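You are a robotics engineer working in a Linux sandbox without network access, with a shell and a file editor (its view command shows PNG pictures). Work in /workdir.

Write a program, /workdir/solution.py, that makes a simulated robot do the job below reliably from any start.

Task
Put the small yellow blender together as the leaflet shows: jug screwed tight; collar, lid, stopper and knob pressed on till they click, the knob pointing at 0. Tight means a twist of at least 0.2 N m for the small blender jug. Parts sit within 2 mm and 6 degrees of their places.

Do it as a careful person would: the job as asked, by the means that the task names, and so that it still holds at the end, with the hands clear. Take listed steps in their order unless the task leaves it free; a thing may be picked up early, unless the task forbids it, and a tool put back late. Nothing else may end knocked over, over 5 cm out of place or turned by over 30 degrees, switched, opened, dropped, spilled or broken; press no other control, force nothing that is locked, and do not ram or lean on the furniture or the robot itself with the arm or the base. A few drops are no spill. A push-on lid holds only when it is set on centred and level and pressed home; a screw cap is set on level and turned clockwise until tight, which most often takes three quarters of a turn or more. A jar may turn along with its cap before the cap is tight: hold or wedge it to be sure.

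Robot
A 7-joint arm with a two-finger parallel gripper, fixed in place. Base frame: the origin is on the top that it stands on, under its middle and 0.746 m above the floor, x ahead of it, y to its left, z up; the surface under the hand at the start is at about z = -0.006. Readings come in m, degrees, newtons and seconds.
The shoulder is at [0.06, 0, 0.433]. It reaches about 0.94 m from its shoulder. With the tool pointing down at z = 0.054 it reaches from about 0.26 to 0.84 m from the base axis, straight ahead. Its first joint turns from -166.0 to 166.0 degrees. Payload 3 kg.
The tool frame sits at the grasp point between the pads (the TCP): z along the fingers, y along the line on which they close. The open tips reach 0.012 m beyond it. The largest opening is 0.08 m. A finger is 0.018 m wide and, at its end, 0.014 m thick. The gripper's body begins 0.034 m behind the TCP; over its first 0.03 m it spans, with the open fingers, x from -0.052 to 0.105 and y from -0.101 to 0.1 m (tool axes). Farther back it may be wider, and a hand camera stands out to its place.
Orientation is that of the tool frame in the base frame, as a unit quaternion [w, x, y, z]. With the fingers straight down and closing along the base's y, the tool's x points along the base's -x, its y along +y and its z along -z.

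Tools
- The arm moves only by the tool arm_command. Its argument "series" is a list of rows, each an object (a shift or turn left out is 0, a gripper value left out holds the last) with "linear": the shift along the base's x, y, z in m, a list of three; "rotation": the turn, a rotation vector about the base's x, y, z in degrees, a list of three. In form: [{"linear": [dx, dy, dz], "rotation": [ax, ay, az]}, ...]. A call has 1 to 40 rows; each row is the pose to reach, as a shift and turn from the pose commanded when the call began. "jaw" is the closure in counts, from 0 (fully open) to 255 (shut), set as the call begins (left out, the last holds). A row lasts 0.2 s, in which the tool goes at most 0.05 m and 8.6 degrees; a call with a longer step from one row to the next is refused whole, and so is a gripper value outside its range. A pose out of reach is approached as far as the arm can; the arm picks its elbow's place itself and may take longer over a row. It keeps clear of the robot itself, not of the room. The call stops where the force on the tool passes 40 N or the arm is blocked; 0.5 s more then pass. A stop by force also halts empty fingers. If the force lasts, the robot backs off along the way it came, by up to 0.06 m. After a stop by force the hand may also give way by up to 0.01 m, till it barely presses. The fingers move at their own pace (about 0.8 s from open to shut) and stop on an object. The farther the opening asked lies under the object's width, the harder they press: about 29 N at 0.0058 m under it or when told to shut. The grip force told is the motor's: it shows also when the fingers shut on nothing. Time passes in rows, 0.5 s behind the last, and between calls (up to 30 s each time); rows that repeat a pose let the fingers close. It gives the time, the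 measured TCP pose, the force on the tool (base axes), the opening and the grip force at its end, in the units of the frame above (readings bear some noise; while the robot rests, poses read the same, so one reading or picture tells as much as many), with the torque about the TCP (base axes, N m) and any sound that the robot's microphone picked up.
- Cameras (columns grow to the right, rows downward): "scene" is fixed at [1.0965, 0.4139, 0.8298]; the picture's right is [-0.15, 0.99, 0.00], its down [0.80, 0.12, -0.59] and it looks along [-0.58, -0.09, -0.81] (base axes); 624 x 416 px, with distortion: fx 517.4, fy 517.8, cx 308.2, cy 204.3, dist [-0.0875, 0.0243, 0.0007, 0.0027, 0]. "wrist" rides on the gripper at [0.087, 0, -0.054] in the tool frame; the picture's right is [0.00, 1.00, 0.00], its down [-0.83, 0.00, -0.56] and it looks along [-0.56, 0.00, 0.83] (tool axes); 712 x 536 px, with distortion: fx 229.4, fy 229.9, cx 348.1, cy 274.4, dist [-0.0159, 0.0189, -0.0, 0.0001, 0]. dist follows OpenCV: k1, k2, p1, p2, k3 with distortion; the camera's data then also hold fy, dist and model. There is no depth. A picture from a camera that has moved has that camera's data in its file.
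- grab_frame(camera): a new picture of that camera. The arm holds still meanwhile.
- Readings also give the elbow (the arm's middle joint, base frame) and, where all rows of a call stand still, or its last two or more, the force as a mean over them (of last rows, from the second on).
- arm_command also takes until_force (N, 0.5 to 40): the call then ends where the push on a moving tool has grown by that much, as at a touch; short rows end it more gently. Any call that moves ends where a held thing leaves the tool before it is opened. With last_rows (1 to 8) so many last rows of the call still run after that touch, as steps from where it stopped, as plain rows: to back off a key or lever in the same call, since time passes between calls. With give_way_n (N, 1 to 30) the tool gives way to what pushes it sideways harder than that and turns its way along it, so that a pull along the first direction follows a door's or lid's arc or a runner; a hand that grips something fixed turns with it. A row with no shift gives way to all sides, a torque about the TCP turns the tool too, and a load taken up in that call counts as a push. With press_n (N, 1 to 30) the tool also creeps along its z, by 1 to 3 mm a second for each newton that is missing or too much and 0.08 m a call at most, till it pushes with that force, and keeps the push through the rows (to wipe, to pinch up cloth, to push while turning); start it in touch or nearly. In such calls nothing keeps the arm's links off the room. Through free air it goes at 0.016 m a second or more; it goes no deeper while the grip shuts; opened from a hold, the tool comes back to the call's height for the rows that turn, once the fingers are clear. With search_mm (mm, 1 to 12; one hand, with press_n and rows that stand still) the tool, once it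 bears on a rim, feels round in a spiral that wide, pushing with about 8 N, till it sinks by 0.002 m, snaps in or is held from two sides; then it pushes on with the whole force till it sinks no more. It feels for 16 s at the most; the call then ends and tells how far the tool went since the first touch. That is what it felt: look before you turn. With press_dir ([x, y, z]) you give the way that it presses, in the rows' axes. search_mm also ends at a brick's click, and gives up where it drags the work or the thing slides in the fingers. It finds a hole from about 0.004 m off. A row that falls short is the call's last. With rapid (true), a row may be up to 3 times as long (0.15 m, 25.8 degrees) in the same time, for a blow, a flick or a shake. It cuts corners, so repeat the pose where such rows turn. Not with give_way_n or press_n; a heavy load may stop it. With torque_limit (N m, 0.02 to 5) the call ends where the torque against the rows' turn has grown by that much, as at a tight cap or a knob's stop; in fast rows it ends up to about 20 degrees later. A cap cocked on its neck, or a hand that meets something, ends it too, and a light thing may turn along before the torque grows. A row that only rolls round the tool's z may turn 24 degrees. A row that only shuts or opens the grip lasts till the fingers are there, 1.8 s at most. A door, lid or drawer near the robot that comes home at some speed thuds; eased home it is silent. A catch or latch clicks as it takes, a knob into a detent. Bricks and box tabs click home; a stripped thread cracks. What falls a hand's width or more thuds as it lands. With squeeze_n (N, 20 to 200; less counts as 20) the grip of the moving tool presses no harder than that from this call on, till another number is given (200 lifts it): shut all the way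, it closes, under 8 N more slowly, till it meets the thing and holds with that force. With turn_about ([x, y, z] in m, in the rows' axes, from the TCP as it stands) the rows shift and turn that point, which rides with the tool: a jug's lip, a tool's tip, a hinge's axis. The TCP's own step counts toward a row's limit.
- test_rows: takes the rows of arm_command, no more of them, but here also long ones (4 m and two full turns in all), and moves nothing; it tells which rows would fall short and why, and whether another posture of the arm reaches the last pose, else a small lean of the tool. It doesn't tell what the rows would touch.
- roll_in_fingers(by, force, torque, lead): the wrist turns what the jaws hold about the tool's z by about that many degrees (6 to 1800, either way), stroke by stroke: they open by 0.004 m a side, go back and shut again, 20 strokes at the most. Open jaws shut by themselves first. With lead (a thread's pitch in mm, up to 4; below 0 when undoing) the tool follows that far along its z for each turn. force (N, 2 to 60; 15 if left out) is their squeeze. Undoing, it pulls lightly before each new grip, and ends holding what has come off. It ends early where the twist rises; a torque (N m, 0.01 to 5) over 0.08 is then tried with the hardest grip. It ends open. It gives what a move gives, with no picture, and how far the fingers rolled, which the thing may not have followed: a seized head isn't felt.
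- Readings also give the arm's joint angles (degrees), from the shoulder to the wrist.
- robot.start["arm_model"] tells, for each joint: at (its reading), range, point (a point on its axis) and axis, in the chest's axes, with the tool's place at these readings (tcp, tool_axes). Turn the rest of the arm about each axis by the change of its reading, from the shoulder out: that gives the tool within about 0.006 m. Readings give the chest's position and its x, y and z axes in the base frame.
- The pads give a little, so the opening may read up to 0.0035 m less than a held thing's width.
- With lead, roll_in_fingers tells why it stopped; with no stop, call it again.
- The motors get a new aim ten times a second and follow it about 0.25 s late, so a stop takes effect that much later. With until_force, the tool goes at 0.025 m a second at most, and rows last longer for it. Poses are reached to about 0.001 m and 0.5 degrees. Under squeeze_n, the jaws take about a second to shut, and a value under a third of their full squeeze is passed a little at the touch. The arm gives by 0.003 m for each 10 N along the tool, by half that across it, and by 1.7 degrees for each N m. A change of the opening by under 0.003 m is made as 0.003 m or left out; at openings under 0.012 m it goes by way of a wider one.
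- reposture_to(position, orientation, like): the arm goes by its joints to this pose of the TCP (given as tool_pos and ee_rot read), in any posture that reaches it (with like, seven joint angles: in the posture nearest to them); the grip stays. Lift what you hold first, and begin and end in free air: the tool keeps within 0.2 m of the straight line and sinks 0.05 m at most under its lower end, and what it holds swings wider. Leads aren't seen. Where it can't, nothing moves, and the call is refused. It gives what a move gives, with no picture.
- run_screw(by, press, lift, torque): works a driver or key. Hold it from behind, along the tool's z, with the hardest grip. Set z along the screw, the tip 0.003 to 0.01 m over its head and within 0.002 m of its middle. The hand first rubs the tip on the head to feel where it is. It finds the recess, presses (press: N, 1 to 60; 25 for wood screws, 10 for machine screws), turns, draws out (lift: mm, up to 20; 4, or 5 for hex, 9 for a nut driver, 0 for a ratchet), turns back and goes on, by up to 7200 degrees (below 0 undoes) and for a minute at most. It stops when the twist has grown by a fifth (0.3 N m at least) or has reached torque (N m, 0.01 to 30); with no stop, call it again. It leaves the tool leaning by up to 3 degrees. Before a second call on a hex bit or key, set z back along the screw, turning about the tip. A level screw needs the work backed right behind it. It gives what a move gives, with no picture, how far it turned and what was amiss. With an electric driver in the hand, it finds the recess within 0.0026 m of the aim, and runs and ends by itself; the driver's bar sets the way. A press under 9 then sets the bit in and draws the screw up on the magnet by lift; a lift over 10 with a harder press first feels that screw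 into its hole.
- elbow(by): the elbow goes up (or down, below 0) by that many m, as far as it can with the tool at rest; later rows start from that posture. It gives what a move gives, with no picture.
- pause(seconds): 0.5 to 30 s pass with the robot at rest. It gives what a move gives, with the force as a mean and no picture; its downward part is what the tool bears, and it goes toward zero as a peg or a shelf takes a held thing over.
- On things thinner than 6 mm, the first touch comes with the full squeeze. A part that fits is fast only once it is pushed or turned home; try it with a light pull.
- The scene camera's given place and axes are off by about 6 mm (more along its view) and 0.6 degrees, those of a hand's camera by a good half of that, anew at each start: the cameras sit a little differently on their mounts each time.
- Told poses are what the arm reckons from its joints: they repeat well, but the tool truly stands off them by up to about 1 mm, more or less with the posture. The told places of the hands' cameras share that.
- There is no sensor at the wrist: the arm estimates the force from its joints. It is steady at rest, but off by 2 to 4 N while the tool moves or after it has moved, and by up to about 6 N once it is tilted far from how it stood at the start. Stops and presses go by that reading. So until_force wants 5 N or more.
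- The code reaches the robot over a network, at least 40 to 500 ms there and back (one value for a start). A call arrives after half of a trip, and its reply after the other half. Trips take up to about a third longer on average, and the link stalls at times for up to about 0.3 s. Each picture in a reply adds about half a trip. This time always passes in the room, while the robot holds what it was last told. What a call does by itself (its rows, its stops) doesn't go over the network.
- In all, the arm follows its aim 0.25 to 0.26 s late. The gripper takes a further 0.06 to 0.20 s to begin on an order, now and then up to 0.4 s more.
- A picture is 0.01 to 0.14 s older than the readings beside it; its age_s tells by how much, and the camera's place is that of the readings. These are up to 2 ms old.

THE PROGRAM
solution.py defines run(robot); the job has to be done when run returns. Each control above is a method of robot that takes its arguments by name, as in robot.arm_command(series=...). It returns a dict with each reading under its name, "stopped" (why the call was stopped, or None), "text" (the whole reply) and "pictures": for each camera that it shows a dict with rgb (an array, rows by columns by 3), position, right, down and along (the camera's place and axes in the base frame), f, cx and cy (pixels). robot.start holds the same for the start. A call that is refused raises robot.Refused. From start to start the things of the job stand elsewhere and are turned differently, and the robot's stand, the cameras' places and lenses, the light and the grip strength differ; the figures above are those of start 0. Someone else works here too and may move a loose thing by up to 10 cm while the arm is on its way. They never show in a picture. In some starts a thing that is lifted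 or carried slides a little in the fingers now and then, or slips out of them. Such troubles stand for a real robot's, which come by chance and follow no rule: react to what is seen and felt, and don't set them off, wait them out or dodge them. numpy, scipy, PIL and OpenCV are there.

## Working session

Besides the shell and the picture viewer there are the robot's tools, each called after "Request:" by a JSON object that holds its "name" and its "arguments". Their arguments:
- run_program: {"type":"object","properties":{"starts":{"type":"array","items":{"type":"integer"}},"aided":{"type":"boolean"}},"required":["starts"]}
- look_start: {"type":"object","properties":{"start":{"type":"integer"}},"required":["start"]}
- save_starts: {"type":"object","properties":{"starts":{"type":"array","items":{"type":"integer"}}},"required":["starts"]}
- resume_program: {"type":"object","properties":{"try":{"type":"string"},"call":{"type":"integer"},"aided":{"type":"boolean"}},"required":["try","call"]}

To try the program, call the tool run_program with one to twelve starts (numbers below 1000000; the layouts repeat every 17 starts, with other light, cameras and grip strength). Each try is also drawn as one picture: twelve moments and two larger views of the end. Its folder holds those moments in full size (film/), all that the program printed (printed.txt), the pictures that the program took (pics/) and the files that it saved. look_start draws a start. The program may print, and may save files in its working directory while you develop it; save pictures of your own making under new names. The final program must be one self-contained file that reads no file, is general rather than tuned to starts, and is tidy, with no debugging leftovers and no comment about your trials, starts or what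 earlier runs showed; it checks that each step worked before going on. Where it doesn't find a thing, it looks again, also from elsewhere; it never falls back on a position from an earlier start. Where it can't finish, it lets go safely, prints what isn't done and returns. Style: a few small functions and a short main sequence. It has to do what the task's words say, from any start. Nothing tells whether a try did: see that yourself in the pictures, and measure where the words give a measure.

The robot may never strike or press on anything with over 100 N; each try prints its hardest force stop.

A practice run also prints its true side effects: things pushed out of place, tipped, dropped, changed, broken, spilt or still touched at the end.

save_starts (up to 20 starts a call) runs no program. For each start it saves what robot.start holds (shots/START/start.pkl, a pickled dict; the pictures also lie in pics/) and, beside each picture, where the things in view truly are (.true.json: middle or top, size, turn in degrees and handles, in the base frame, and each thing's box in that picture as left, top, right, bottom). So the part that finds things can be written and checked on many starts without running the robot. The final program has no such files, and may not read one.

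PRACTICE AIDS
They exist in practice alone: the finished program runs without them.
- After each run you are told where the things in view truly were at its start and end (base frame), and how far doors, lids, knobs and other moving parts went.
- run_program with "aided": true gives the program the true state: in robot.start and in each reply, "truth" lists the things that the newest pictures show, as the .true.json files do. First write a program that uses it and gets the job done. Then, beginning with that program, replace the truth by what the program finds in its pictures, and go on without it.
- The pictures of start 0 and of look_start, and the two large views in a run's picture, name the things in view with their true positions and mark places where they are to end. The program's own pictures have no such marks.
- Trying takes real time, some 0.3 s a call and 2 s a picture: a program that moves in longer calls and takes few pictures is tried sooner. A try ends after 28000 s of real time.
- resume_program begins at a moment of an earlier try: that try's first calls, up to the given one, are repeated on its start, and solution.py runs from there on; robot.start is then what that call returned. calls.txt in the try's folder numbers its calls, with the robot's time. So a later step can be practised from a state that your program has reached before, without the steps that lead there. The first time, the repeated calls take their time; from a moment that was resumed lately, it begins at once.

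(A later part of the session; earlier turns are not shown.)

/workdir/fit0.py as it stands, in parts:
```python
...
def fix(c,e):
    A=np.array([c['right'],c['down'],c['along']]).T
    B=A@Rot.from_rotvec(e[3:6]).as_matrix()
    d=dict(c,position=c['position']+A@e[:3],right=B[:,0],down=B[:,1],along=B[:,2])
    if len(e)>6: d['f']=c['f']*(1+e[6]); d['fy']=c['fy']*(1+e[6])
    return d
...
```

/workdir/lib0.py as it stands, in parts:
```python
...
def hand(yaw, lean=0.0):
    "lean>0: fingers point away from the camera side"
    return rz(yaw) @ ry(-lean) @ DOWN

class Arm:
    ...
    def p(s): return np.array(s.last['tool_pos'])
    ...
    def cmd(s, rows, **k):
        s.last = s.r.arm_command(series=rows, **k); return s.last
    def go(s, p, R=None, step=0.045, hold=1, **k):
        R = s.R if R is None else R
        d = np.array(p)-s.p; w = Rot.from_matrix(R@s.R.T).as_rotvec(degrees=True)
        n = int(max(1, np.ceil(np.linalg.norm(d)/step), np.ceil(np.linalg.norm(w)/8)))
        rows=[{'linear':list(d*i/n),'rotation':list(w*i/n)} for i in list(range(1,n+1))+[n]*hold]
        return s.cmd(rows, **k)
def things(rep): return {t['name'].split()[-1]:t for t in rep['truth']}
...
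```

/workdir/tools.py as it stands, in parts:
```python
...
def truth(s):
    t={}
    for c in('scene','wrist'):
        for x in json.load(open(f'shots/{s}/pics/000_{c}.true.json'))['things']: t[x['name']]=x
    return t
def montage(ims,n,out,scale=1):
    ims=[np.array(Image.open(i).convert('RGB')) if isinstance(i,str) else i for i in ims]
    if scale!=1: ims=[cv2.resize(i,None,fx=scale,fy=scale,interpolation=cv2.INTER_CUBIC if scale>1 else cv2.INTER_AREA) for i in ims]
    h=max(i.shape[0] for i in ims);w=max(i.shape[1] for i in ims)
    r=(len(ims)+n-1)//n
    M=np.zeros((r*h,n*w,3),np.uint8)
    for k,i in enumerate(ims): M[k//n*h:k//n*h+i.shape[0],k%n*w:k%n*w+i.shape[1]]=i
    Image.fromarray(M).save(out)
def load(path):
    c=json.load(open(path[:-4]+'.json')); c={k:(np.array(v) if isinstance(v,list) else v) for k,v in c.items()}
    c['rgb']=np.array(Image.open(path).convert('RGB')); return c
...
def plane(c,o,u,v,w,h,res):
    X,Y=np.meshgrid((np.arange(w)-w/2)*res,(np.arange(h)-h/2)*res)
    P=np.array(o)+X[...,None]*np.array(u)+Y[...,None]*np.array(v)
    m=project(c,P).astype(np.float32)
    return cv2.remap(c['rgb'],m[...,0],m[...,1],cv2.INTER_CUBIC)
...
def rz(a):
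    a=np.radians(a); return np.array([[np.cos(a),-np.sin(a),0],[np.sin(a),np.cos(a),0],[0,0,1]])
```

View /workdir/v/a.png

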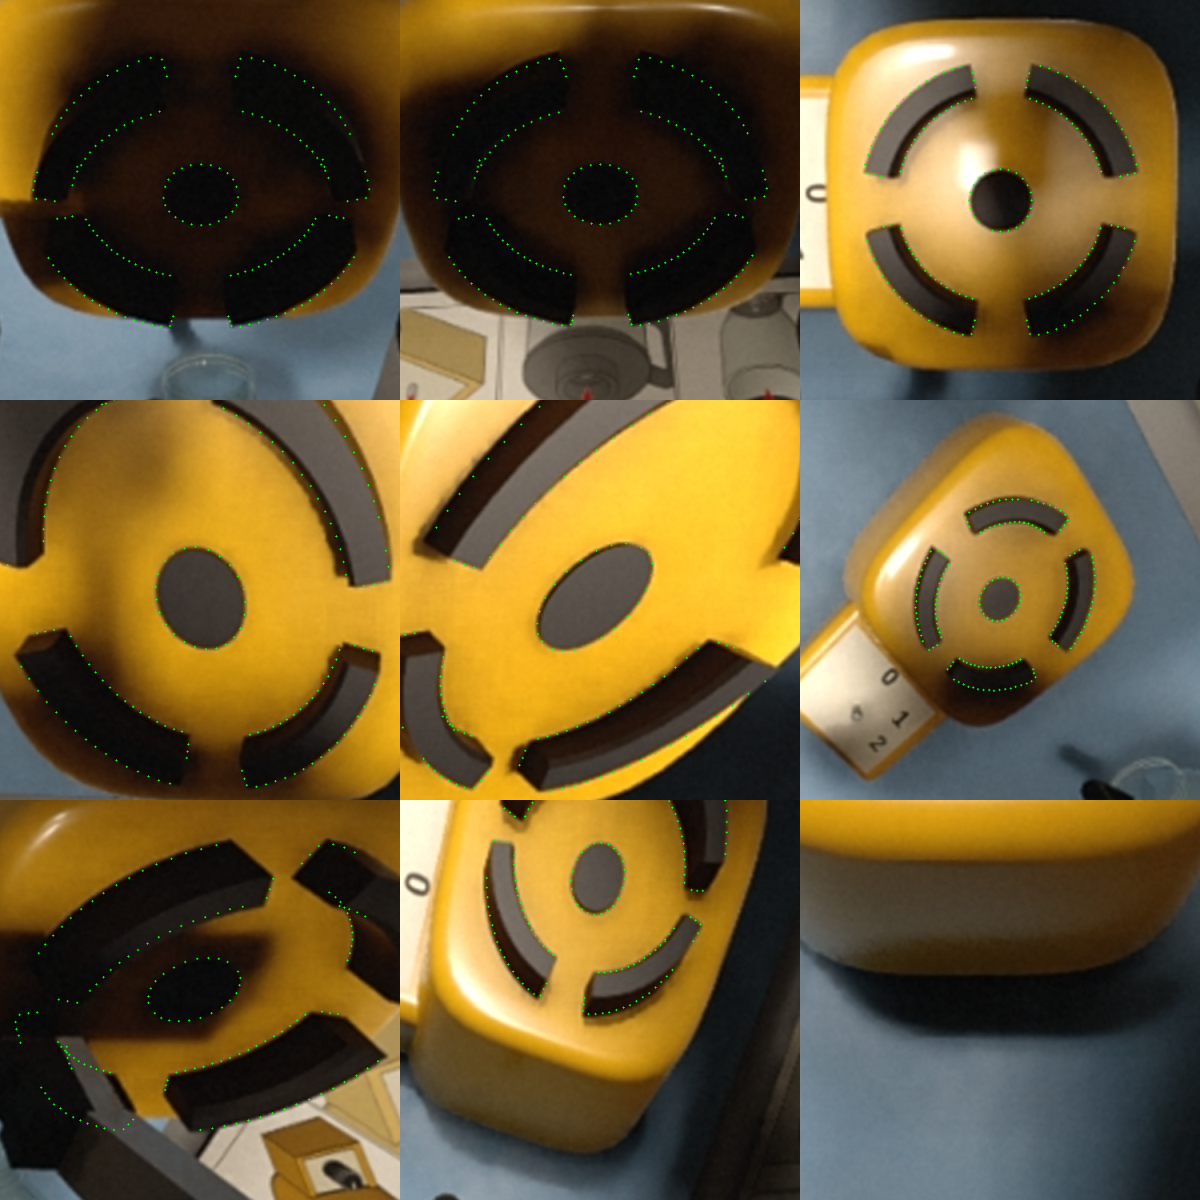

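```bash
cd /workdir; cat >> tools.py <<'E'
def grid(im,res,step=0.005,off=(0,0)):
    im=np.ascontiguousarray(im); h,w=im.shape[:2]; o=im.copy()
    for k in range(-40,41):
        x=int(round(w/2+(k*step-off[0])/res)); y=int(round(h/2-(k*step-off[1])/res))
        cv2.line(o,(x,0),(x,h),(0,255,0) if k else (255,0,255),1); cv2.line(o,(0,y),(w,y),(0,255,0) if k else (255,0,255),1)
    im=cv2.addWeighted(im,.8,o,.2,0)
    for k in range(-40,41,2):
        x=int(round(w/2+(k*step-off[0])/res)); y=int(round(h/2-(k*step-off[1])/res))
        cv2.putText(im,str(round(k*step*1000)),(x-8,12),0,.4,(255,0,0),1); cv2.putText(im,str(round(k*step*1000)),(0,y+4),0,.4,(255,0,0),1)
    return im
def side(c,foot,hc,size,n=500,gamma=.5,step=.005):
    t=np.array(foot,float)+[0,0,hc]; a=t-c['position']; u=np.cross(a,[0,0,1]); u/=np.linalg.norm(u)
    im=plane(c,t,u,[0,0,-1],n,n,2*size/n)
    return grid((255*(im/255.)**gamma).astype(np.uint8),2*size/n,step,(0,hc))
def above(c,t,yaw,size,n=500,gamma=.6,step=.005,off=(0,0)):
    R=rz(yaw); im=plane(c,np.array(t)+R@[*off,0],R[:,0],-R[:,1],n,n,2*size/n)
    im=(255*(im/255.)**gamma).astype(np.uint8)
    return grid(im,2*size/n,step,off) if step else im
E
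python3 -c "
from fit0 import *
V=pickle.load(open('runs/004_start0/views.pkl','rb')); x=np.load('cal0.npy')
V={k:[fix(c,x[4:11]) for c in v] for k,v in V.items()}
T={n.split()[-1]:np.r_[t['centre'][:2],0.0042] for n,t in truth(0).items()}
ax=np.r_[x[:2],.0042]; jug=T['jug']+rz(64)@[0.0195,0,0]
montage([side(V['rotor'][3],T['rotor'],.02,.03),side(V['collar'][3],T['collar'],.02,.04),side(V['jug'][3],jug,.06,.09,gamma=1,step=.01),
side(V['knob'][2],T['knob'],.01,.02),side(V['stopper'][1],T['stopper'],.01,.025),side(V['lid'][1],T['lid'],.01,.05),
side(V['dial'][3],ax+rz(44.16)@[0,-.088,0],.04,.03),side(V['dial'][0],ax+rz(44.16)@[0,-.088,0],.04,.03),above(V['dial'][2],ax+[0,0,.036],44.16,.045,off=(0,-.088))],3,'v/a.png')
"
```

```text
(no output)
```

View /workdir/v/a.png

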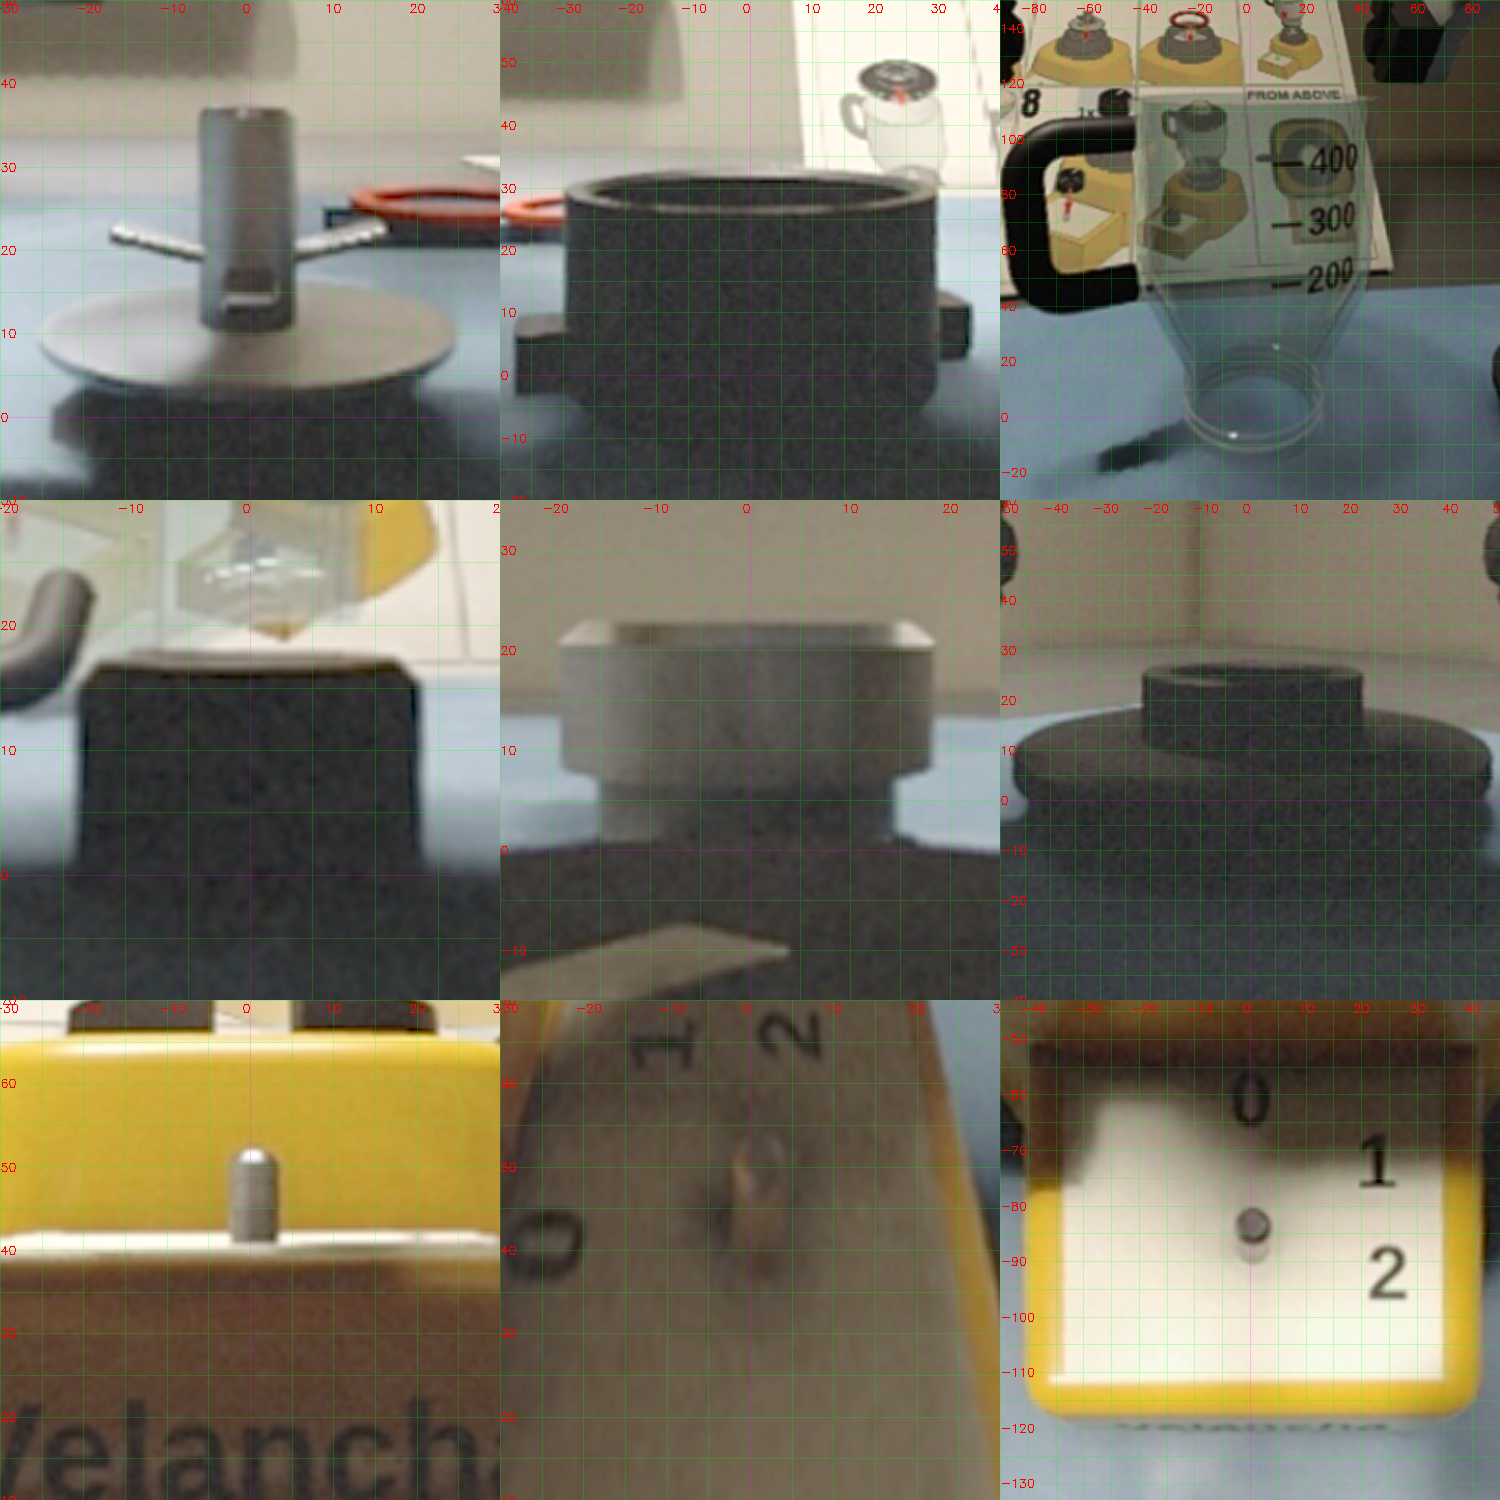

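```bash
cd /workdir; cat >> lib0.py <<'E'
np.set_printoptions(precision=4,suppress=True,linewidth=200)
STD={'stopped','text','time_s','tool_pos','ee_rot','ft_force','torque','opening','grip_force','joint angles','elbow',"joints allow a turn about the tool's z of",'chest position','chest axes','truth','pictures'}
def say(A,tag):
    r=A.last; print(tag,r['time_s'],r['tool_pos'],'F',r['ft_force'],'T',r['torque'],'o',r['opening'],r['grip_force'],r['stopped'] or '',{k:v for k,v in r.items() if k not in STD} or '')
def jaw(w): return int(np.clip(round(255*(1-w/0.08)),0,255))
def fine(A,p,R=None):
    R=A.R if R is None else R
    for i in range(4):
        A.go(p,R,step=0.02)
        e=np.linalg.norm(A.p-p); a=Rot.from_matrix(R@A.R.T).magnitude()*57.3
        if e<0.0003 and a<0.25: break
    print('   fine',i,round(e*1e3,2),round(a,2))
def grip(A,w,**k): A.cmd([{}]*2,jaw=jaw(w),**k)
def look(A,*names,cam='wrist'):
    r=A.r.grab_frame(camera=cam); T=things(r)
    for n in names:
        if n in T: print('   truth',n,{k:v for k,v in T[n].items() if k not in('name','box')})
    return T
def press(A,f,n=8,**k): A.cmd([{}]*n,press_n=f,**k)
def up(A,z): A.go([*A.p[:2],z],step=0.03)
Z=np.array([0,0,1.0])
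E
cat lib0.py > solution.py; cat >> solution.py <<'E'
def run(robot):
    A=Arm(robot); T=things(robot.start)
    by=44.16; z0=0.0042; ax=np.array([0.4478,0.3353,z0])
    foot=lambda n: np.r_[T[n]['centre'][:2],z0]
    def pick(n,h,yaw,w,**k):
        R=hand(yaw); A.go(foot(n)+Z*0.14,R,jaw=jaw(w)); fine(A,foot(n)+Z*h,R); say(A,'at '+n)
        grip(A,0,**k); say(A,'grip'); look(A,n); up(A,0.16); say(A,'up'); look(A,n)
    pick('collar',0.026,by+12+45,0.08)
    R=hand(by+45); A.go(ax+Z*.16,R); fine(A,ax+Z*(.083+.026+.003),R); say(A,'over'); look(A,'collar')
    A.go(A.p-Z*.02,step=0.002,until_force=6); say(A,'touch'); look(A,'collar')
    for f in(10,20,28): press(A,f); say(A,'press')
    look(A,'collar'); grip(A,.08); say(A,'open'); up(A,.17); look(A,'collar','base')
    pick('rotor',0.035,by,0.04)
    R=hand(by); A.go(ax+Z*.16,R); fine(A,ax+Z*(.102+.035+.003),R); say(A,'over'); look(A,'rotor')
    A.go(A.p-Z*.04,step=0.002,until_force=6); say(A,'touch'); look(A,'rotor')
    grip(A,.016); say(A,'open'); up(A,.17); look(A,'rotor')
    n='gasket';R=hand(by); A.go(foot(n)+Z*0.14,R,jaw=jaw(.06)); fine(A,foot(n)+Z*.017,R); say(A,'at '+n); look(A,n)
    for w in(.053,.049,.046): grip(A,w); say(A,'grip'); look(A,n)
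    up(A,0.16); say(A,'up'); look(A,n)
    A.go(ax+Z*.16,R); fine(A,ax+Z*(.102+.012+.004),R); say(A,'over'); look(A,n)
    A.go(A.p-Z*.01,step=0.001,until_force=6); say(A,'touch'); look(A,n)
    A.go(A.p+Z*.002); grip(A,.056); say(A,'open'); look(A,n); up(A,.17); look(A,n)
    A.go(ax+Z*.15+rz(by)@[.08,0,0]); look(A,n,'rotor','collar')
E
```

```text
(no output)
```

Request:
{"name": "run_program", "arguments": {"starts": [0], "aided": true}}

```text
start 0: the program ran to its end; ended at 109 s after 73 calls; force stops 4, the hardest at 63 N; side effects: none; picture: runs/005_start0/film.png
truly, at the start (base frame, m): yellow motor base middle [0.469, 0.314, 0.046], turned 44.0 degrees; steel rotor middle [0.346, 0.082, 0.023], turned 44.0 degrees; rubber gasket middle [0.298, 0.202, 0.013], turned 44.0 degrees; screw collar middle [0.418, 0.151, 0.019], turned 56.0 degrees; small blender jug middle [0.572, 0.452, 0.062], turned 64.0 degrees; small jug lid middle [0.691, 0.544, 0.017], turned 44.0 degrees; white stopper middle [0.715, 0.42, 0.016], turned 44.0 degrees; speed knob middle [0.643, 0.35, 0.013], turned 94.0 degrees; blue drying board middle [0.483, 0.299, 0.004], turned 44.0 degrees; small blender leaflet middle [0.351, 0.554, 0.127], turned 47.0 degrees
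truly, at the end (base frame, m): yellow motor base middle [0.394, 0.02, 0.049], turned -21.0 degrees; steel rotor middle [0.344, 0.084, 0.024], turned 50.0 degrees; rubber gasket middle [0.298, 0.202, 0.013], turned 44.0 degrees; screw collar middle [0.416, 0.152, 0.019], turned 56.0 degrees; small blender jug middle [0.572, 0.453, 0.062], turned 64.0 degrees; small jug lid middle [0.691, 0.544, 0.017], turned 44.0 degrees; white stopper middle [0.714, 0.42, 0.016], turned 44.0 degrees; speed knob middle [0.643, 0.35, 0.013], turned 94.0 degrees; blue drying board middle [0.483, 0.299, 0.004], turned 44.0 degrees; small blender leaflet middle [0.351, 0.554, 0.127], turned 47.0 degrees
.1, 0.06] o 0.0528 0.1  {'mean force': [0.76, 0.56, -1.32], 'stops so far': '4, the hardest at 63 N'}
   truth gasket {'centre': [0.298, 0.203, 0.013], 'size': [0.049, 0.049, 0.004], 'yaw': 44.0, 'tilt': 0, 'foot_top_z': [0.011, 0.015]}
grip 85.8 [0.2985, 0.2023, 0.0213] F [0.9, 0.6, -0.9] T [0.06, 0.11, 0.05] o 0.0491 1.0  {'mean force': [0.84, 0.62, -0.9], 'stops so far': '4, the hardest at 63 N'}
   truth gasket {'centre': [0.299, 0.202, 0.013], 'size': [0.049, 0.049, 0.004], 'yaw': 44.0, 'tilt': 0, 'foot_top_z': [0.011, 0.015]}
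grip 88.1 [0.2985, 0.2023, 0.0213] F [0.8, 0.5, -0.8] T [0.06, 0.09, 0.05] o 0.0444 0.9  {'mean force': [0.88, 0.59, -0.86], 'stops so far': '4, the hardest at 63 N'}
   truth gasket {'centre': [0.299, 0.202, 0.013], 'size': [0.049, 0.049, 0.004], 'yaw': 44.0, 'tilt': 0, 'foot_top_z': [0.011, 0.015]}
up 90.5 [0.2984, 0.202, 0.1601] F [1.5, 1.5, -1.3] T [-0.14, 0.2, -0.1] o 0.0444 0.1  {'stops so far': '4, the hardest at 63 N'}
   truth gasket {'centre': [0.298, 0.202, 0.013], 'size': [0.049, 0.049, 0.004], 'yaw': 44.0, 'tilt': 0, 'foot_top_z': [0.011, 0.015]}
   fine 3 0.75 0.16
over 98.4 [0.4474, 0.3359, 0.1224] F [0.8, 1.5, -0.5] T [-0.07, 0.06, 0.12] o 0.0444 0.1  {'stops so far': '4, the hardest at 63 N'}
   truth gasket {'centre': [0.298, 0.202, 0.013], 'size': [0.049, 0.049, 0.004], 'yaw': 44.0, 'tilt': 0, 'foot_top_z': [0.011, 0.015]}
touch 101.9 [0.4482, 0.335, 0.1117] F [0.8, 0.0, 0.1] T [0.11, 0.06, 0.0] o 0.0444 0.2  {'stops so far': '4, the hardest at 63 N'}
   truth gasket {'centre': [0.298, 0.202, 0.013], 'size': [0.049, 0.049, 0.004], 'yaw': 44.0, 'tilt': 0, 'foot_top_z': [0.011, 0.015]}
open 105.0 [0.4482, 0.335, 0.1136] F [1.3, -0.2, -1.4] T [0.09, 0.29, 0.07] o 0.0554 0.1  {'mean force': [1.31, -0.16, -1.41], 'stops so far': '4, the hardest at 63 N'}
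   truth gasket {'centre': [0.298, 0.202, 0.013], 'size': [0.049, 0.049, 0.004], 'yaw': 44.0, 'tilt': 0, 'foot_top_z': [0.011, 0.015]}
   truth gasket {'centre': [0.298, 0.202, 0.013], 'size': [0.049, 0.049, 0.004], 'yaw': 44.0, 'tilt': 0, 'foot_top_z': [0.011, 0.015]}
   truth gasket {'centre': [0.298, 0.202, 0.013], 'size': [0.049, 0.049, 0.004], 'yaw': 44.0, 'tilt': 0, 'foot_top_z': [0.011, 0.015]}
   truth rotor {'centre': [0.344, 0.084, 0.024], 'size': [0.049, 0.049, 0.036], 'yaw': 50.0, 'tilt': 3, 'foot_top_z': [0.004, 0.044]}
   truth collar {'centre': [0.416, 0.152, 0.019], 'size': [0.073, 0.073, 0.03], 'yaw': 56.0, 'tilt': 0, 'foot_top_z': [0.004, 0.034]}
```

```bash
cd /workdir; head -32 runs/005_start0/printed.txt | cut -c1-330
```

```text
   fine 3 0.55 0.17
at collar 9.4 [0.4178, 0.1511, 0.0297] F [0.6, 0.0, -0.6] T [0.07, 0.02, 0.03] o 0.0801 0.1  
grip 11.0 [0.4179, 0.1512, 0.0298] F [0.2, -0.1, 0.7] T [0.06, 0.07, 0.03] o 0.0583 29.2  {'mean force': [0.59, 0.0, -0.5]}
   truth collar {'centre': [0.418, 0.151, 0.019], 'size': [0.073, 0.073, 0.03], 'yaw': 56.0, 'tilt': 0, 'foot_top_z': [0.004, 0.034]}
up 13.0 [0.4175, 0.1509, 0.1255] F [-0.6, 1.2, -1.1] T [-0.17, 0.1, 0.0] o 0.0044 0.1 stopped in row 4: the held thing left the tool; the commanded pose is now the measured one {'stopped in row 4': 'the held thing left the tool; the commanded pose is now the measured one'}
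   truth collar {'centre': [0.417, 0.151, 0.019], 'size': [0.073, 0.073, 0.03], 'yaw': 56.0, 'tilt': 0, 'foot_top_z': [0.004, 0.034]}
   fine 3 1.21 0.19
over 20.9 [0.4485, 0.3349, 0.1153] F [0.3, 0.1, -0.4] T [-0.22, 0.13, 0.14] o 0.0 21.9  
   truth collar {'centre': [0.417, 0.151, 0.019], 'size': [0.073, 0.073, 0.03], 'yaw': 56.0, 'tilt': 0, 'foot_top_z': [0.004, 0.034]}
touch 24.6 [0.4486, 0.3353, 0.0958] F [0.8, -0.2, 0.4] T [0.05, 0.22, 0.22] o 0.0 22.4  
   truth collar {'centre': [0.417, 0.151, 0.019], 'size': [0.073, 0.073, 0.03], 'yaw': 56.0, 'tilt': 0, 'foot_top_z': [0.004, 0.034]}
press 27.5 [0.4483, 0.3356, 0.0898] F [-2.4, -5.0, 11.4] T [0.14, 0.2, 0.1] o 0.0 22.3  {'mean force': [-0.82, -3.24, 8.4]}
press 29.9 [0.4486, 0.3356, 0.0898] F [-3.4, -5.7, 17.7] T [-0.09, 0.25, 0.09] o 0.0 22.6  {'mean force': [-4.16, -6.6, 19.14]}
press 32.3 [0.4488, 0.3357, 0.0898] F [-4.8, -8.3, 29.3] T [-0.21, 0.31, 0.18] o 0.0 22.1  {'mean force': [-4.58, -8.46, 27.78]}
   truth collar {'centre': [0.417, 0.151, 0.019], 'size': [0.073, 0.073, 0.03], 'yaw': 56.0, 'tilt': 0, 'foot_top_z': [0.004, 0.034]}
open 40.5 [0.448, 0.335, 0.0893] F [-3.3, -0.6, -3.1] T [0.2, 0.33, 0.15] o 0.029 0.2  {'mean force': [-1.82, 0.09, -1.86]}
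   truth collar {'centre': [0.417, 0.151, 0.019], 'size': [0.073, 0.073, 0.03], 'yaw': 56.0, 'tilt': 0, 'foot_top_z': [0.004, 0.034]}
   truth base {'centre': [0.468, 0.315, 0.11], 'size': [0.12, 0.178, 0.083], 'yaw': 44.0, 'tilt': 1, 'foot_top_z': [0.067, 0.153]}
   fine 3 83.21 0.98
at rotor 52.8 [0.3465, 0.0832, 0.1224] F [1.0, 0.5, -3.7] T [0.1, 0.01, -0.04] o 0.0293 0.0 stopped in row 2: the force on the tool passed its limit at 58 N (the readings are from after the stop); the commanded pose is now the measured one {'stops so far': '4, the hardest at 63 N', 'stopped in row 2': 'the force on the tool pass
grip 54.2 [0.3476, 0.0832, 0.1253] F [-0.4, 0.1, 6.7] T [0.04, 0.2, -0.02] o 0.0 21.3  {'mean force': [-0.81, -0.01, 5.91], 'stops so far': '4, the hardest at 63 N'}
   truth rotor {'centre': [0.346, 0.082, 0.023], 'size': [0.049, 0.049, 0.036], 'yaw': 44.0, 'tilt': 0, 'foot_top_z': [0.005, 0.041]}
up 56.1 [0.3469, 0.0833, 0.1568] F [1.6, 0.3, -1.3] T [-0.06, 0.25, -0.12] o 0.0 22.1  {'stops so far': '4, the hardest at 63 N'}
   truth rotor {'centre': [0.346, 0.083, 0.023], 'size': [0.049, 0.049, 0.036], 'yaw': 44.0, 'tilt': 0, 'foot_top_z': [0.005, 0.041]}
   fine 3 0.41 0.15
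over 64.2 [0.4476, 0.3351, 0.1439] F [0.9, 0.6, -0.8] T [-0.01, 0.2, 0.05] o 0.0 21.4  {'stops so far': '4, the hardest at 63 N'}
   truth rotor {'centre': [0.346, 0.083, 0.023], 'size': [0.049, 0.049, 0.036], 'yaw': 44.0, 'tilt': 0, 'foot_top_z': [0.005, 0.041]}
touch 69.8 [0.4477, 0.3356, 0.1039] F [1.2, 0.7, 1.0] T [-0.1, 0.2, 0.14] o 0.0 21.7  {'stops so far': '4, the hardest at 63 N'}
   truth rotor {'centre': [0.346, 0.083, 0.023], 'size': [0.049, 0.049, 0.036], 'yaw': 44.0, 'tilt': 0, 'foot_top_z': [0.005, 0.041]}
open 71.9 [0.4478, 0.3356, 0.104] F [1.3, 0.7, 1.1] T [-0.1, 0.2, 0.14] o 0.0161 0.0  {'mean force': [1.25, 0.67, 1.04], 'stops so far': '4, the hardest at 63 N'}
   truth rotor {'centre': [0.346, 0.083, 0.023], 'size': [0.049, 0.049, 0.036], 'yaw': 44.0, 'tilt': 0, 'foot_top_z': [0.005, 0.041]}
   fine 3 0.22 0.28
```

View /workdir/runs/005_start0/film.png

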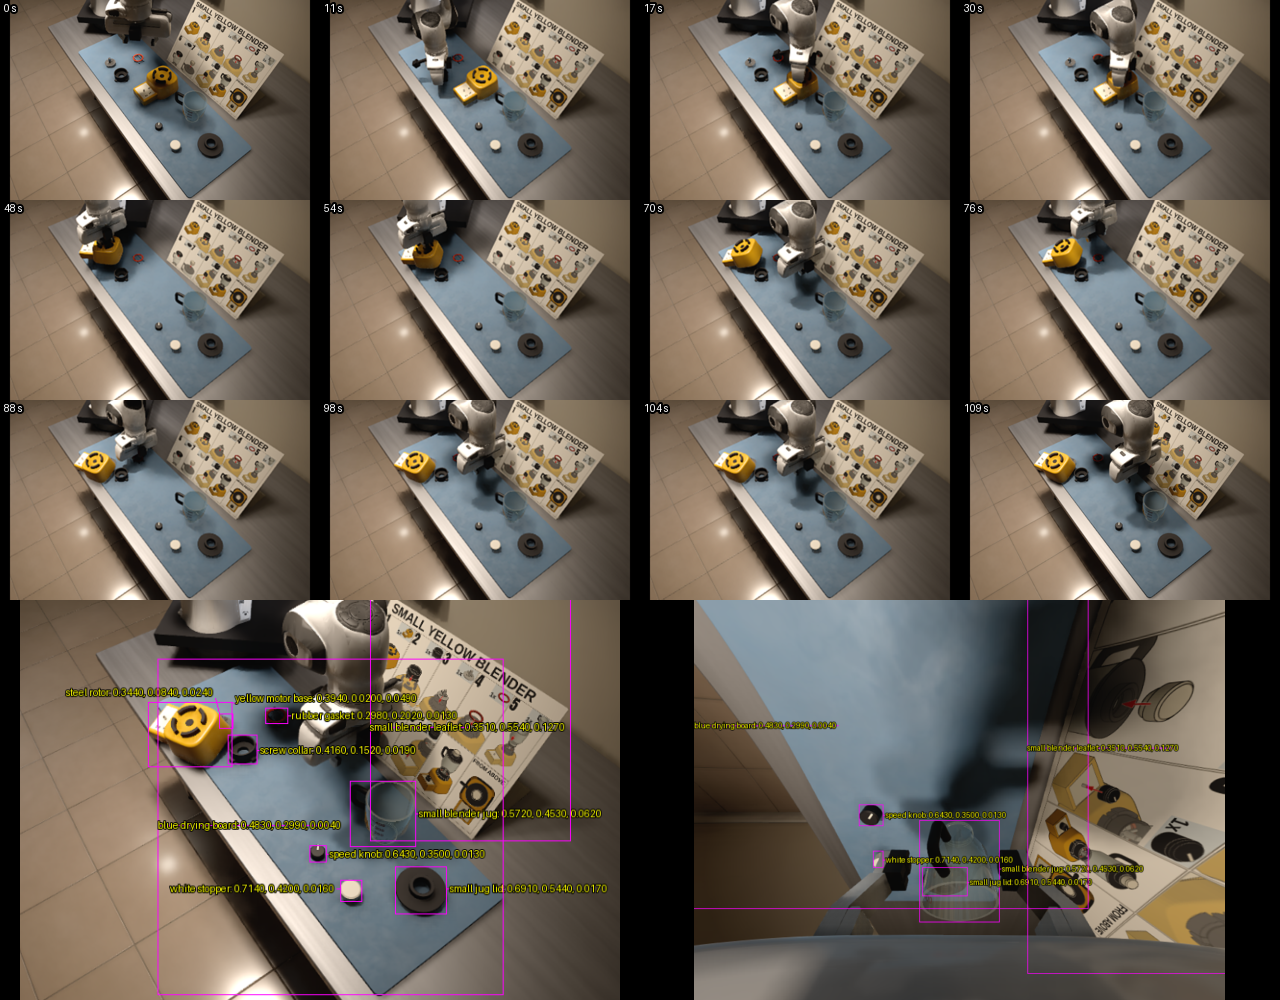

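```bash
cd /workdir; python3 -c "
from tools import *
f=sorted(glob.glob('runs/005_start0/pics/*_wrist.png')); print(len(f))
g=lambda p:(255*(load(p)['rgb'][200:460,170:530]/255.)**.5).astype(np.uint8)
montage([g(f[i]) for i in (1,2,12,13,15,16)],3,'v/a.png',1.5)"
cat lib0.py > solution.py; cat >> solution.py <<'E'
def run(robot):
    A=Arm(robot); cp=A.p; cR=A.R
    def mv(p,R,n,hold,tag):
        nonlocal cp,cR
        d=np.array(p)-cp; w=Rot.from_matrix(R@cR.T).as_rotvec(degrees=True)
        A.cmd([{'linear':list(d*i/n),'rotation':list(w*i/n)} for i in list(range(1,n+1))+[n]*hold]); cp=np.array(p); cR=R
        print(tag,A.last['time_s'],((A.p-cp)*1e3).round(1),Rot.from_matrix(A.R@cR.T).as_rotvec(degrees=True).round(2),A.last['ft_force'])
    R=hand(44); t=np.array([.45,.33,.16])
    mv(t,R,8,1,'big')
    for i in range(2): mv(t,R,1,2,'rest')
    for i in range(8): mv(cp+[.0003,0,0],R,1,1,'x+.3')
    for i in range(8): mv(cp-[.0003,0,0],R,1,1,'x-.3')
    for i in range(6): mv(cp+[0,.0003,0],R,1,1,'y+.3')
    for i in range(6): mv(cp-[0,0,.004],R,2,1,'z-4')
    for i in range(3):
        mv(cp+[0,0,.03],R,2,1,'up'); mv(cp-[0,0,.03],R,10,1,'down slow')
    for i in range(2):
        mv(cp+[0,0,.03],R,2,1,'up'); mv(cp-[0,0,.03],R,2,1,'down fast')
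E
```

```text
22
```

View /workdir/v/a.png

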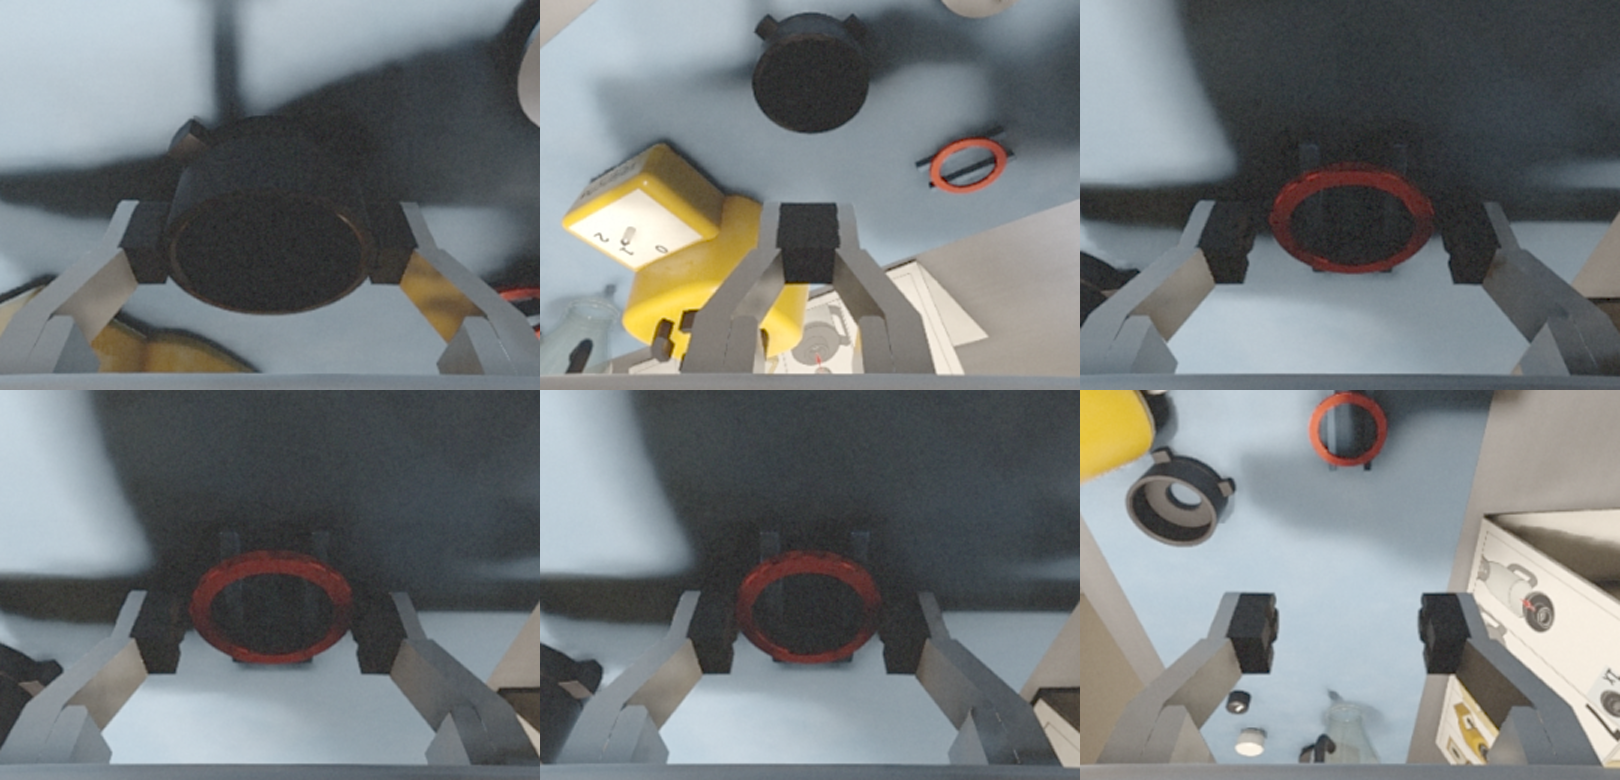

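Request:
{"name": "run_program", "arguments": {"starts": [0], "aided": true}}

```text
start 0: the program ran to its end; ended at 60 s after 41 calls; force stops 0; side effects: none; picture: runs/006_start0/film.png
truly, at the start (base frame, m): yellow motor base middle [0.469, 0.314, 0.046], turned 44.0 degrees; steel rotor middle [0.346, 0.082, 0.023], turned 44.0 degrees; rubber gasket middle [0.298, 0.202, 0.013], turned 44.0 degrees; screw collar middle [0.418, 0.151, 0.019], turned 56.0 degrees; small blender jug middle [0.572, 0.452, 0.062], turned 64.0 degrees; small jug lid middle [0.691, 0.544, 0.017], turned 44.0 degrees; white stopper middle [0.715, 0.42, 0.016], turned 44.0 degrees; speed knob middle [0.643, 0.35, 0.013], turned 94.0 degrees; blue drying board middle [0.483, 0.299, 0.004], turned 44.0 degrees; small blender leaflet middle [0.351, 0.554, 0.127], turned 47.0 degrees
truly, at the end (base frame, m): yellow motor base middle [0.469, 0.314, 0.046], turned 44.0 degrees; steel rotor middle [0.346, 0.082, 0.023], turned 44.0 degrees; rubber gasket middle [0.298, 0.202, 0.013], turned 44.0 degrees; screw collar middle [0.418, 0.151, 0.019], turned 56.0 degrees; small blender jug middle [0.572, 0.452, 0.062], turned 64.0 degrees; small jug lid middle [0.691, 0.544, 0.017], turned 44.0 degrees; white stopper middle [0.715, 0.42, 0.016], turned 44.0 degrees; speed knob middle [0.643, 0.35, 0.013], turned 94.0 degrees; blue drying board middle [0.483, 0.299, 0.004], turned 44.0 degrees; small blender leaflet middle [0.351, 0.554, 0.127], turned 47.0 degrees
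-0.06] [1.0, 0.3, -0.2]
rest 5.3 [-0.6 -0.3  0.1] [-0.04  0.11 -0.06] [1.1, 0.3, -0.3]
x+.3 6.5 [0.3 0.1 0.1] [-0.04  0.11 -0.21] [1.2, 0.4, 0.0]
x+.3 7.7 [-0.1  0.1  0.1] [-0.04  0.11 -0.1 ] [1.2, 0.3, 0.0]
x+.3 9.0 [-0.4  0.1  0.1] [-0.04  0.11 -0.1 ] [1.1, 0.5, 0.0]
x+.3 10.2 [0.5 0.2 0.2] [-0.04  0.11 -0.21] [0.7, 0.0, -0.1]
x+.3 11.4 [0.1 0.2 0.1] [-0.04  0.11 -0.1 ] [0.8, 0.0, -0.1]
x+.3 12.7 [-0.2  0.2  0.1] [-0.04  0.11 -0.1 ] [0.7, -0.1, -0.1]
x+.3 13.9 [-0.5  0.2  0.1] [-0.04  0.11 -0.1 ] [0.7, -0.1, -0.1]
x+.3 15.1 [-0.   0.3  0. ] [ 0.06  0.15 -0.21] [0.3, -0.3, -0.4]
x-.3 16.4 [0.3 0.3 0. ] [-0.04  0.11 -0.1 ] [0.4, -0.3, -0.4]
x-.3 17.6 [-0.1  0.2  0. ] [-0.04  0.11 -0.1 ] [1.3, -0.5, 0.0]
x-.3 18.8 [0.3 0.2 0. ] [-0.04  0.11 -0.1 ] [1.2, -0.6, 0.0]
x-.3 20.0 [0.6 0.2 0. ] [-0.04  0.11 -0.1 ] [1.3, -0.6, 0.0]
x-.3 21.2 [-0.2  0.1 -0.1] [-0.04  0.11 -0.1 ] [1.1, -0.3, -0.7]
x-.3 22.5 [ 0.2  0.1 -0.1] [-0.04  0.11 -0.1 ] [1.1, -0.3, -0.7]
x-.3 23.7 [ 0.5  0.1 -0.1] [-0.04  0.11 -0.1 ] [1.1, -0.3, -0.7]
x-.3 24.9 [ 0.8  0.1 -0.1] [-0.04  0.11 -0.1 ] [1.0, -0.3, -0.7]
y+.3 26.1 [ 0.8 -0.2 -0.1] [-0.04  0.11 -0.1 ] [1.1, -0.2, -0.7]
y+.3 27.4 [ 0.8 -0.5 -0.1] [-0.04  0.11 -0.1 ] [1.1, -0.3, -0.7]
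y+.3 28.6 [0.4 0.3 0. ] [-0.04  0.11 -0.1 ] [0.5, 0.0, -0.5]
y+.3 29.8 [ 0.4 -0.   0. ] [-0.04  0.11 -0.1 ] [0.5, 0.1, -0.5]
y+.3 31.1 [ 0.4 -0.3  0. ] [-0.04  0.11 -0.1 ] [0.5, 0.1, -0.5]
y+.3 32.3 [0.3 0.2 0. ] [-0.04  0.11 -0.1 ] [0.2, -0.3, 0.0]
z-4 33.7 [0.4 0.4 0.2] [-0.04  0.11 -0.1 ] [0.0, 0.4, -0.2]
z-4 35.1 [0.3 0.1 0.4] [-0.04  0.11 -0.1 ] [0.3, -1.3, 0.7]
z-4 36.5 [ 0.4  0.1 -0.2] [-0.04  0.11 -0.1 ] [1.5, -0.6, -0.4]
z-4 37.9 [ 0.5 -0.1  0.5] [-0.04  0.11 -0.1 ] [1.5, 0.1, 1.4]
z-4 39.3 [ 0.5 -0.2  0.2] [-0.04  0.11 -0.1 ] [0.9, -0.3, 0.9]
z-4 40.8 [ 0.2 -0.6  0.1] [ 0.06  0.15 -0.1 ] [2.3, -0.6, -0.6]
up 42.2 [-0.5 -0.   0.3] [ 0.04 -0.11 -0.1 ] [0.0, 1.0, -1.1]
down slow 45.2 [0.1 0.3 0. ] [ 0.04 -0.11 -0.1 ] [0.9, 0.3, 0.8]
up 46.6 [ 0.  -0.2  0. ] [ 0.04 -0.11 -0.1 ] [1.6, 0.5, -2.1]
down slow 49.6 [-0.2  0.2  0.2] [ 0.04 -0.11 -0.1 ] [1.5, -0.3, -0.5]
up 51.1 [ 0.  -0.  -0.2] [ 0.04 -0.11 -0.1 ] [0.6, 1.4, -0.1]
down slow 54.1 [ 0.  -0.3  0.1] [ 0.04 -0.11 -0.1 ] [0.4, 0.9, -2.5]
up 55.5 [-0.3 -0.2  0.4] [ 0.04 -0.11 -0.1 ] [1.0, 0.3, -0.4]
down fast 56.9 [ 0.2 -0.3  0.3] [ 0.04 -0.11 -0.1 ] [-0.5, -0.3, -1.1]
up 58.4 [-0.3 -0.4  0.2] [ 0.04 -0.11 -0.1 ] [0.2, 0.7, -1.6]
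down fast 59.8 [ 0.3  0.4 -0.1] [ 0.   0.  -0.1] [0.3, -0.2, -1.7]
```

```bash
cd /workdir; cat >> lib0.py <<'E'
class Arm(Arm):
    def __init__(s,robot):
        s.r=robot; s.last=robot.start
        if 'tool_pos' not in s.last: s.last=robot.pause(seconds=.5)
        s.cp=s.p; s.cR=s.R; s.n=3
    def cmd(s,rows,**k):
        s.last=s.r.arm_command(series=rows,**k)
        if s.last['stopped'] or 'press_n' in k or 'give_way_n' in k or 'turn_about' in k:
            s.cp=s.p; s.cR=s.R; s.n=0
        else:
            s.cp=s.cp+rows[-1].get('linear',[0,0,0]); s.cR=Rot.from_rotvec(rows[-1].get('rotation',[0,0,0]),degrees=True).as_matrix()@s.cR
            if np.linalg.norm(rows[-1].get('linear',[0]))>.01 and np.linalg.norm(s.last['ft_force'])<5:
                s.n+=1; s.cp=s.cp+(s.p-s.cp)/s.n; s.cR=Rot.from_rotvec(Rot.from_matrix(s.R@s.cR.T).as_rotvec()/s.n).as_matrix()@s.cR
        return s.last
    def go(s,p,R=None,step=0.045,hold=1,**k):
        R=s.cR if R is None else R
        d=np.array(p)-s.cp; w=Rot.from_matrix(R@s.cR.T).as_rotvec(degrees=True)
        n=int(max(1,np.ceil(np.linalg.norm(d)/step),np.ceil(np.linalg.norm(w)/8))); n=min(n,39)
        return s.cmd([{'linear':list(d*i/n),'rotation':list(w*i/n)} for i in list(range(1,n+1))+[n]*hold],**k)
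def fine(A,p,R=None):
    A.go(p,R,step=.015); print('   err',((A.p-p)*1e3).round(1))
def up(A,z): A.go([*A.cp[:2],z],step=0.02)
def say(A,tag):
    r=A.last; print(tag,r['time_s'],r['tool_pos'],'F',r['ft_force'],'T',r['torque'],'o',r['opening'],r['grip_force'],r['stopped'] or '',{k:v for k,v in r.items() if k not in STD and k!='mean force' and not k.startswith('stopped')} or '')
def look(A,*names,cam='wrist'):
    r=A.r.grab_frame(camera=cam); T=things(r)
    for n in names:
        if n in T: print('   truth',n,*[v for k,v in T[n].items() if k not in('name','box','size')])
    return T
E
cat > head0.py <<'E'
def run(robot):
    A=Arm(robot)
    by=44.16; z0=0.0042; ax=np.array([0.4478,0.3353,z0])
    def pick(n,h,yaw,w,shut=(0,),**k):
      for i in range(3):
        t=look(A,n,cam='scene').get(n) or look(A,n)[n]; f=np.r_[t['centre'][:2],z0]
        R=hand(yaw+t['yaw']); A.go(f+Z*0.15,R,jaw=jaw(w)); fine(A,f+Z*h,R); say(A,'at '+n)
        for s in shut: grip(A,s,**k); say(A,'grip')
        up(A,0.16); say(A,'up')
        if look(A,n)[n]['centre'][2]>.1: return
      raise SystemExit
E
cat lib0.py head0.py > solution.py; cat >> solution.py <<'E'
    pick('collar',0.026,45,0.08)
    R=hand(by+45); A.go(ax+Z*.16,R); fine(A,ax+Z*(.083+.026+.003),R); say(A,'over'); look(A,'collar')
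    if A.last['opening']<.05: return
    A.go(A.cp-Z*.02,step=0.002,until_force=6); say(A,'touch'); look(A,'collar')
    for f in(10,20,28): press(A,f); say(A,'press')
    look(A,'collar'); grip(A,.08); say(A,'open'); up(A,.17); look(A,'collar','base')
    pick('rotor',0.035,0,0.04)
    R=hand(by); A.go(ax+Z*.16,R); fine(A,ax+Z*(.102+.035+.003),R); say(A,'over'); look(A,'rotor')
    A.go(A.cp-Z*.04,step=0.002,until_force=6); say(A,'touch'); look(A,'rotor')
    grip(A,.016); say(A,'open'); up(A,.17); look(A,'rotor')
    n='gasket'; pick(n,.0145,0,.06,(.041,))
    A.go(ax+Z*.16,R); fine(A,ax+Z*(.102+.012+.004),R); say(A,'over'); look(A,n)
    A.go(A.cp-Z*.01,step=0.001,until_force=6); say(A,'touch'); look(A,n)
    A.go(A.cp+Z*.002); grip(A,.052); say(A,'open'); look(A,n); up(A,.17); look(A,n)
    A.go(ax+Z*.15+rz(by)@[.08,0,0]); look(A,n,'rotor','collar')
E
```

```text
(no output)
```

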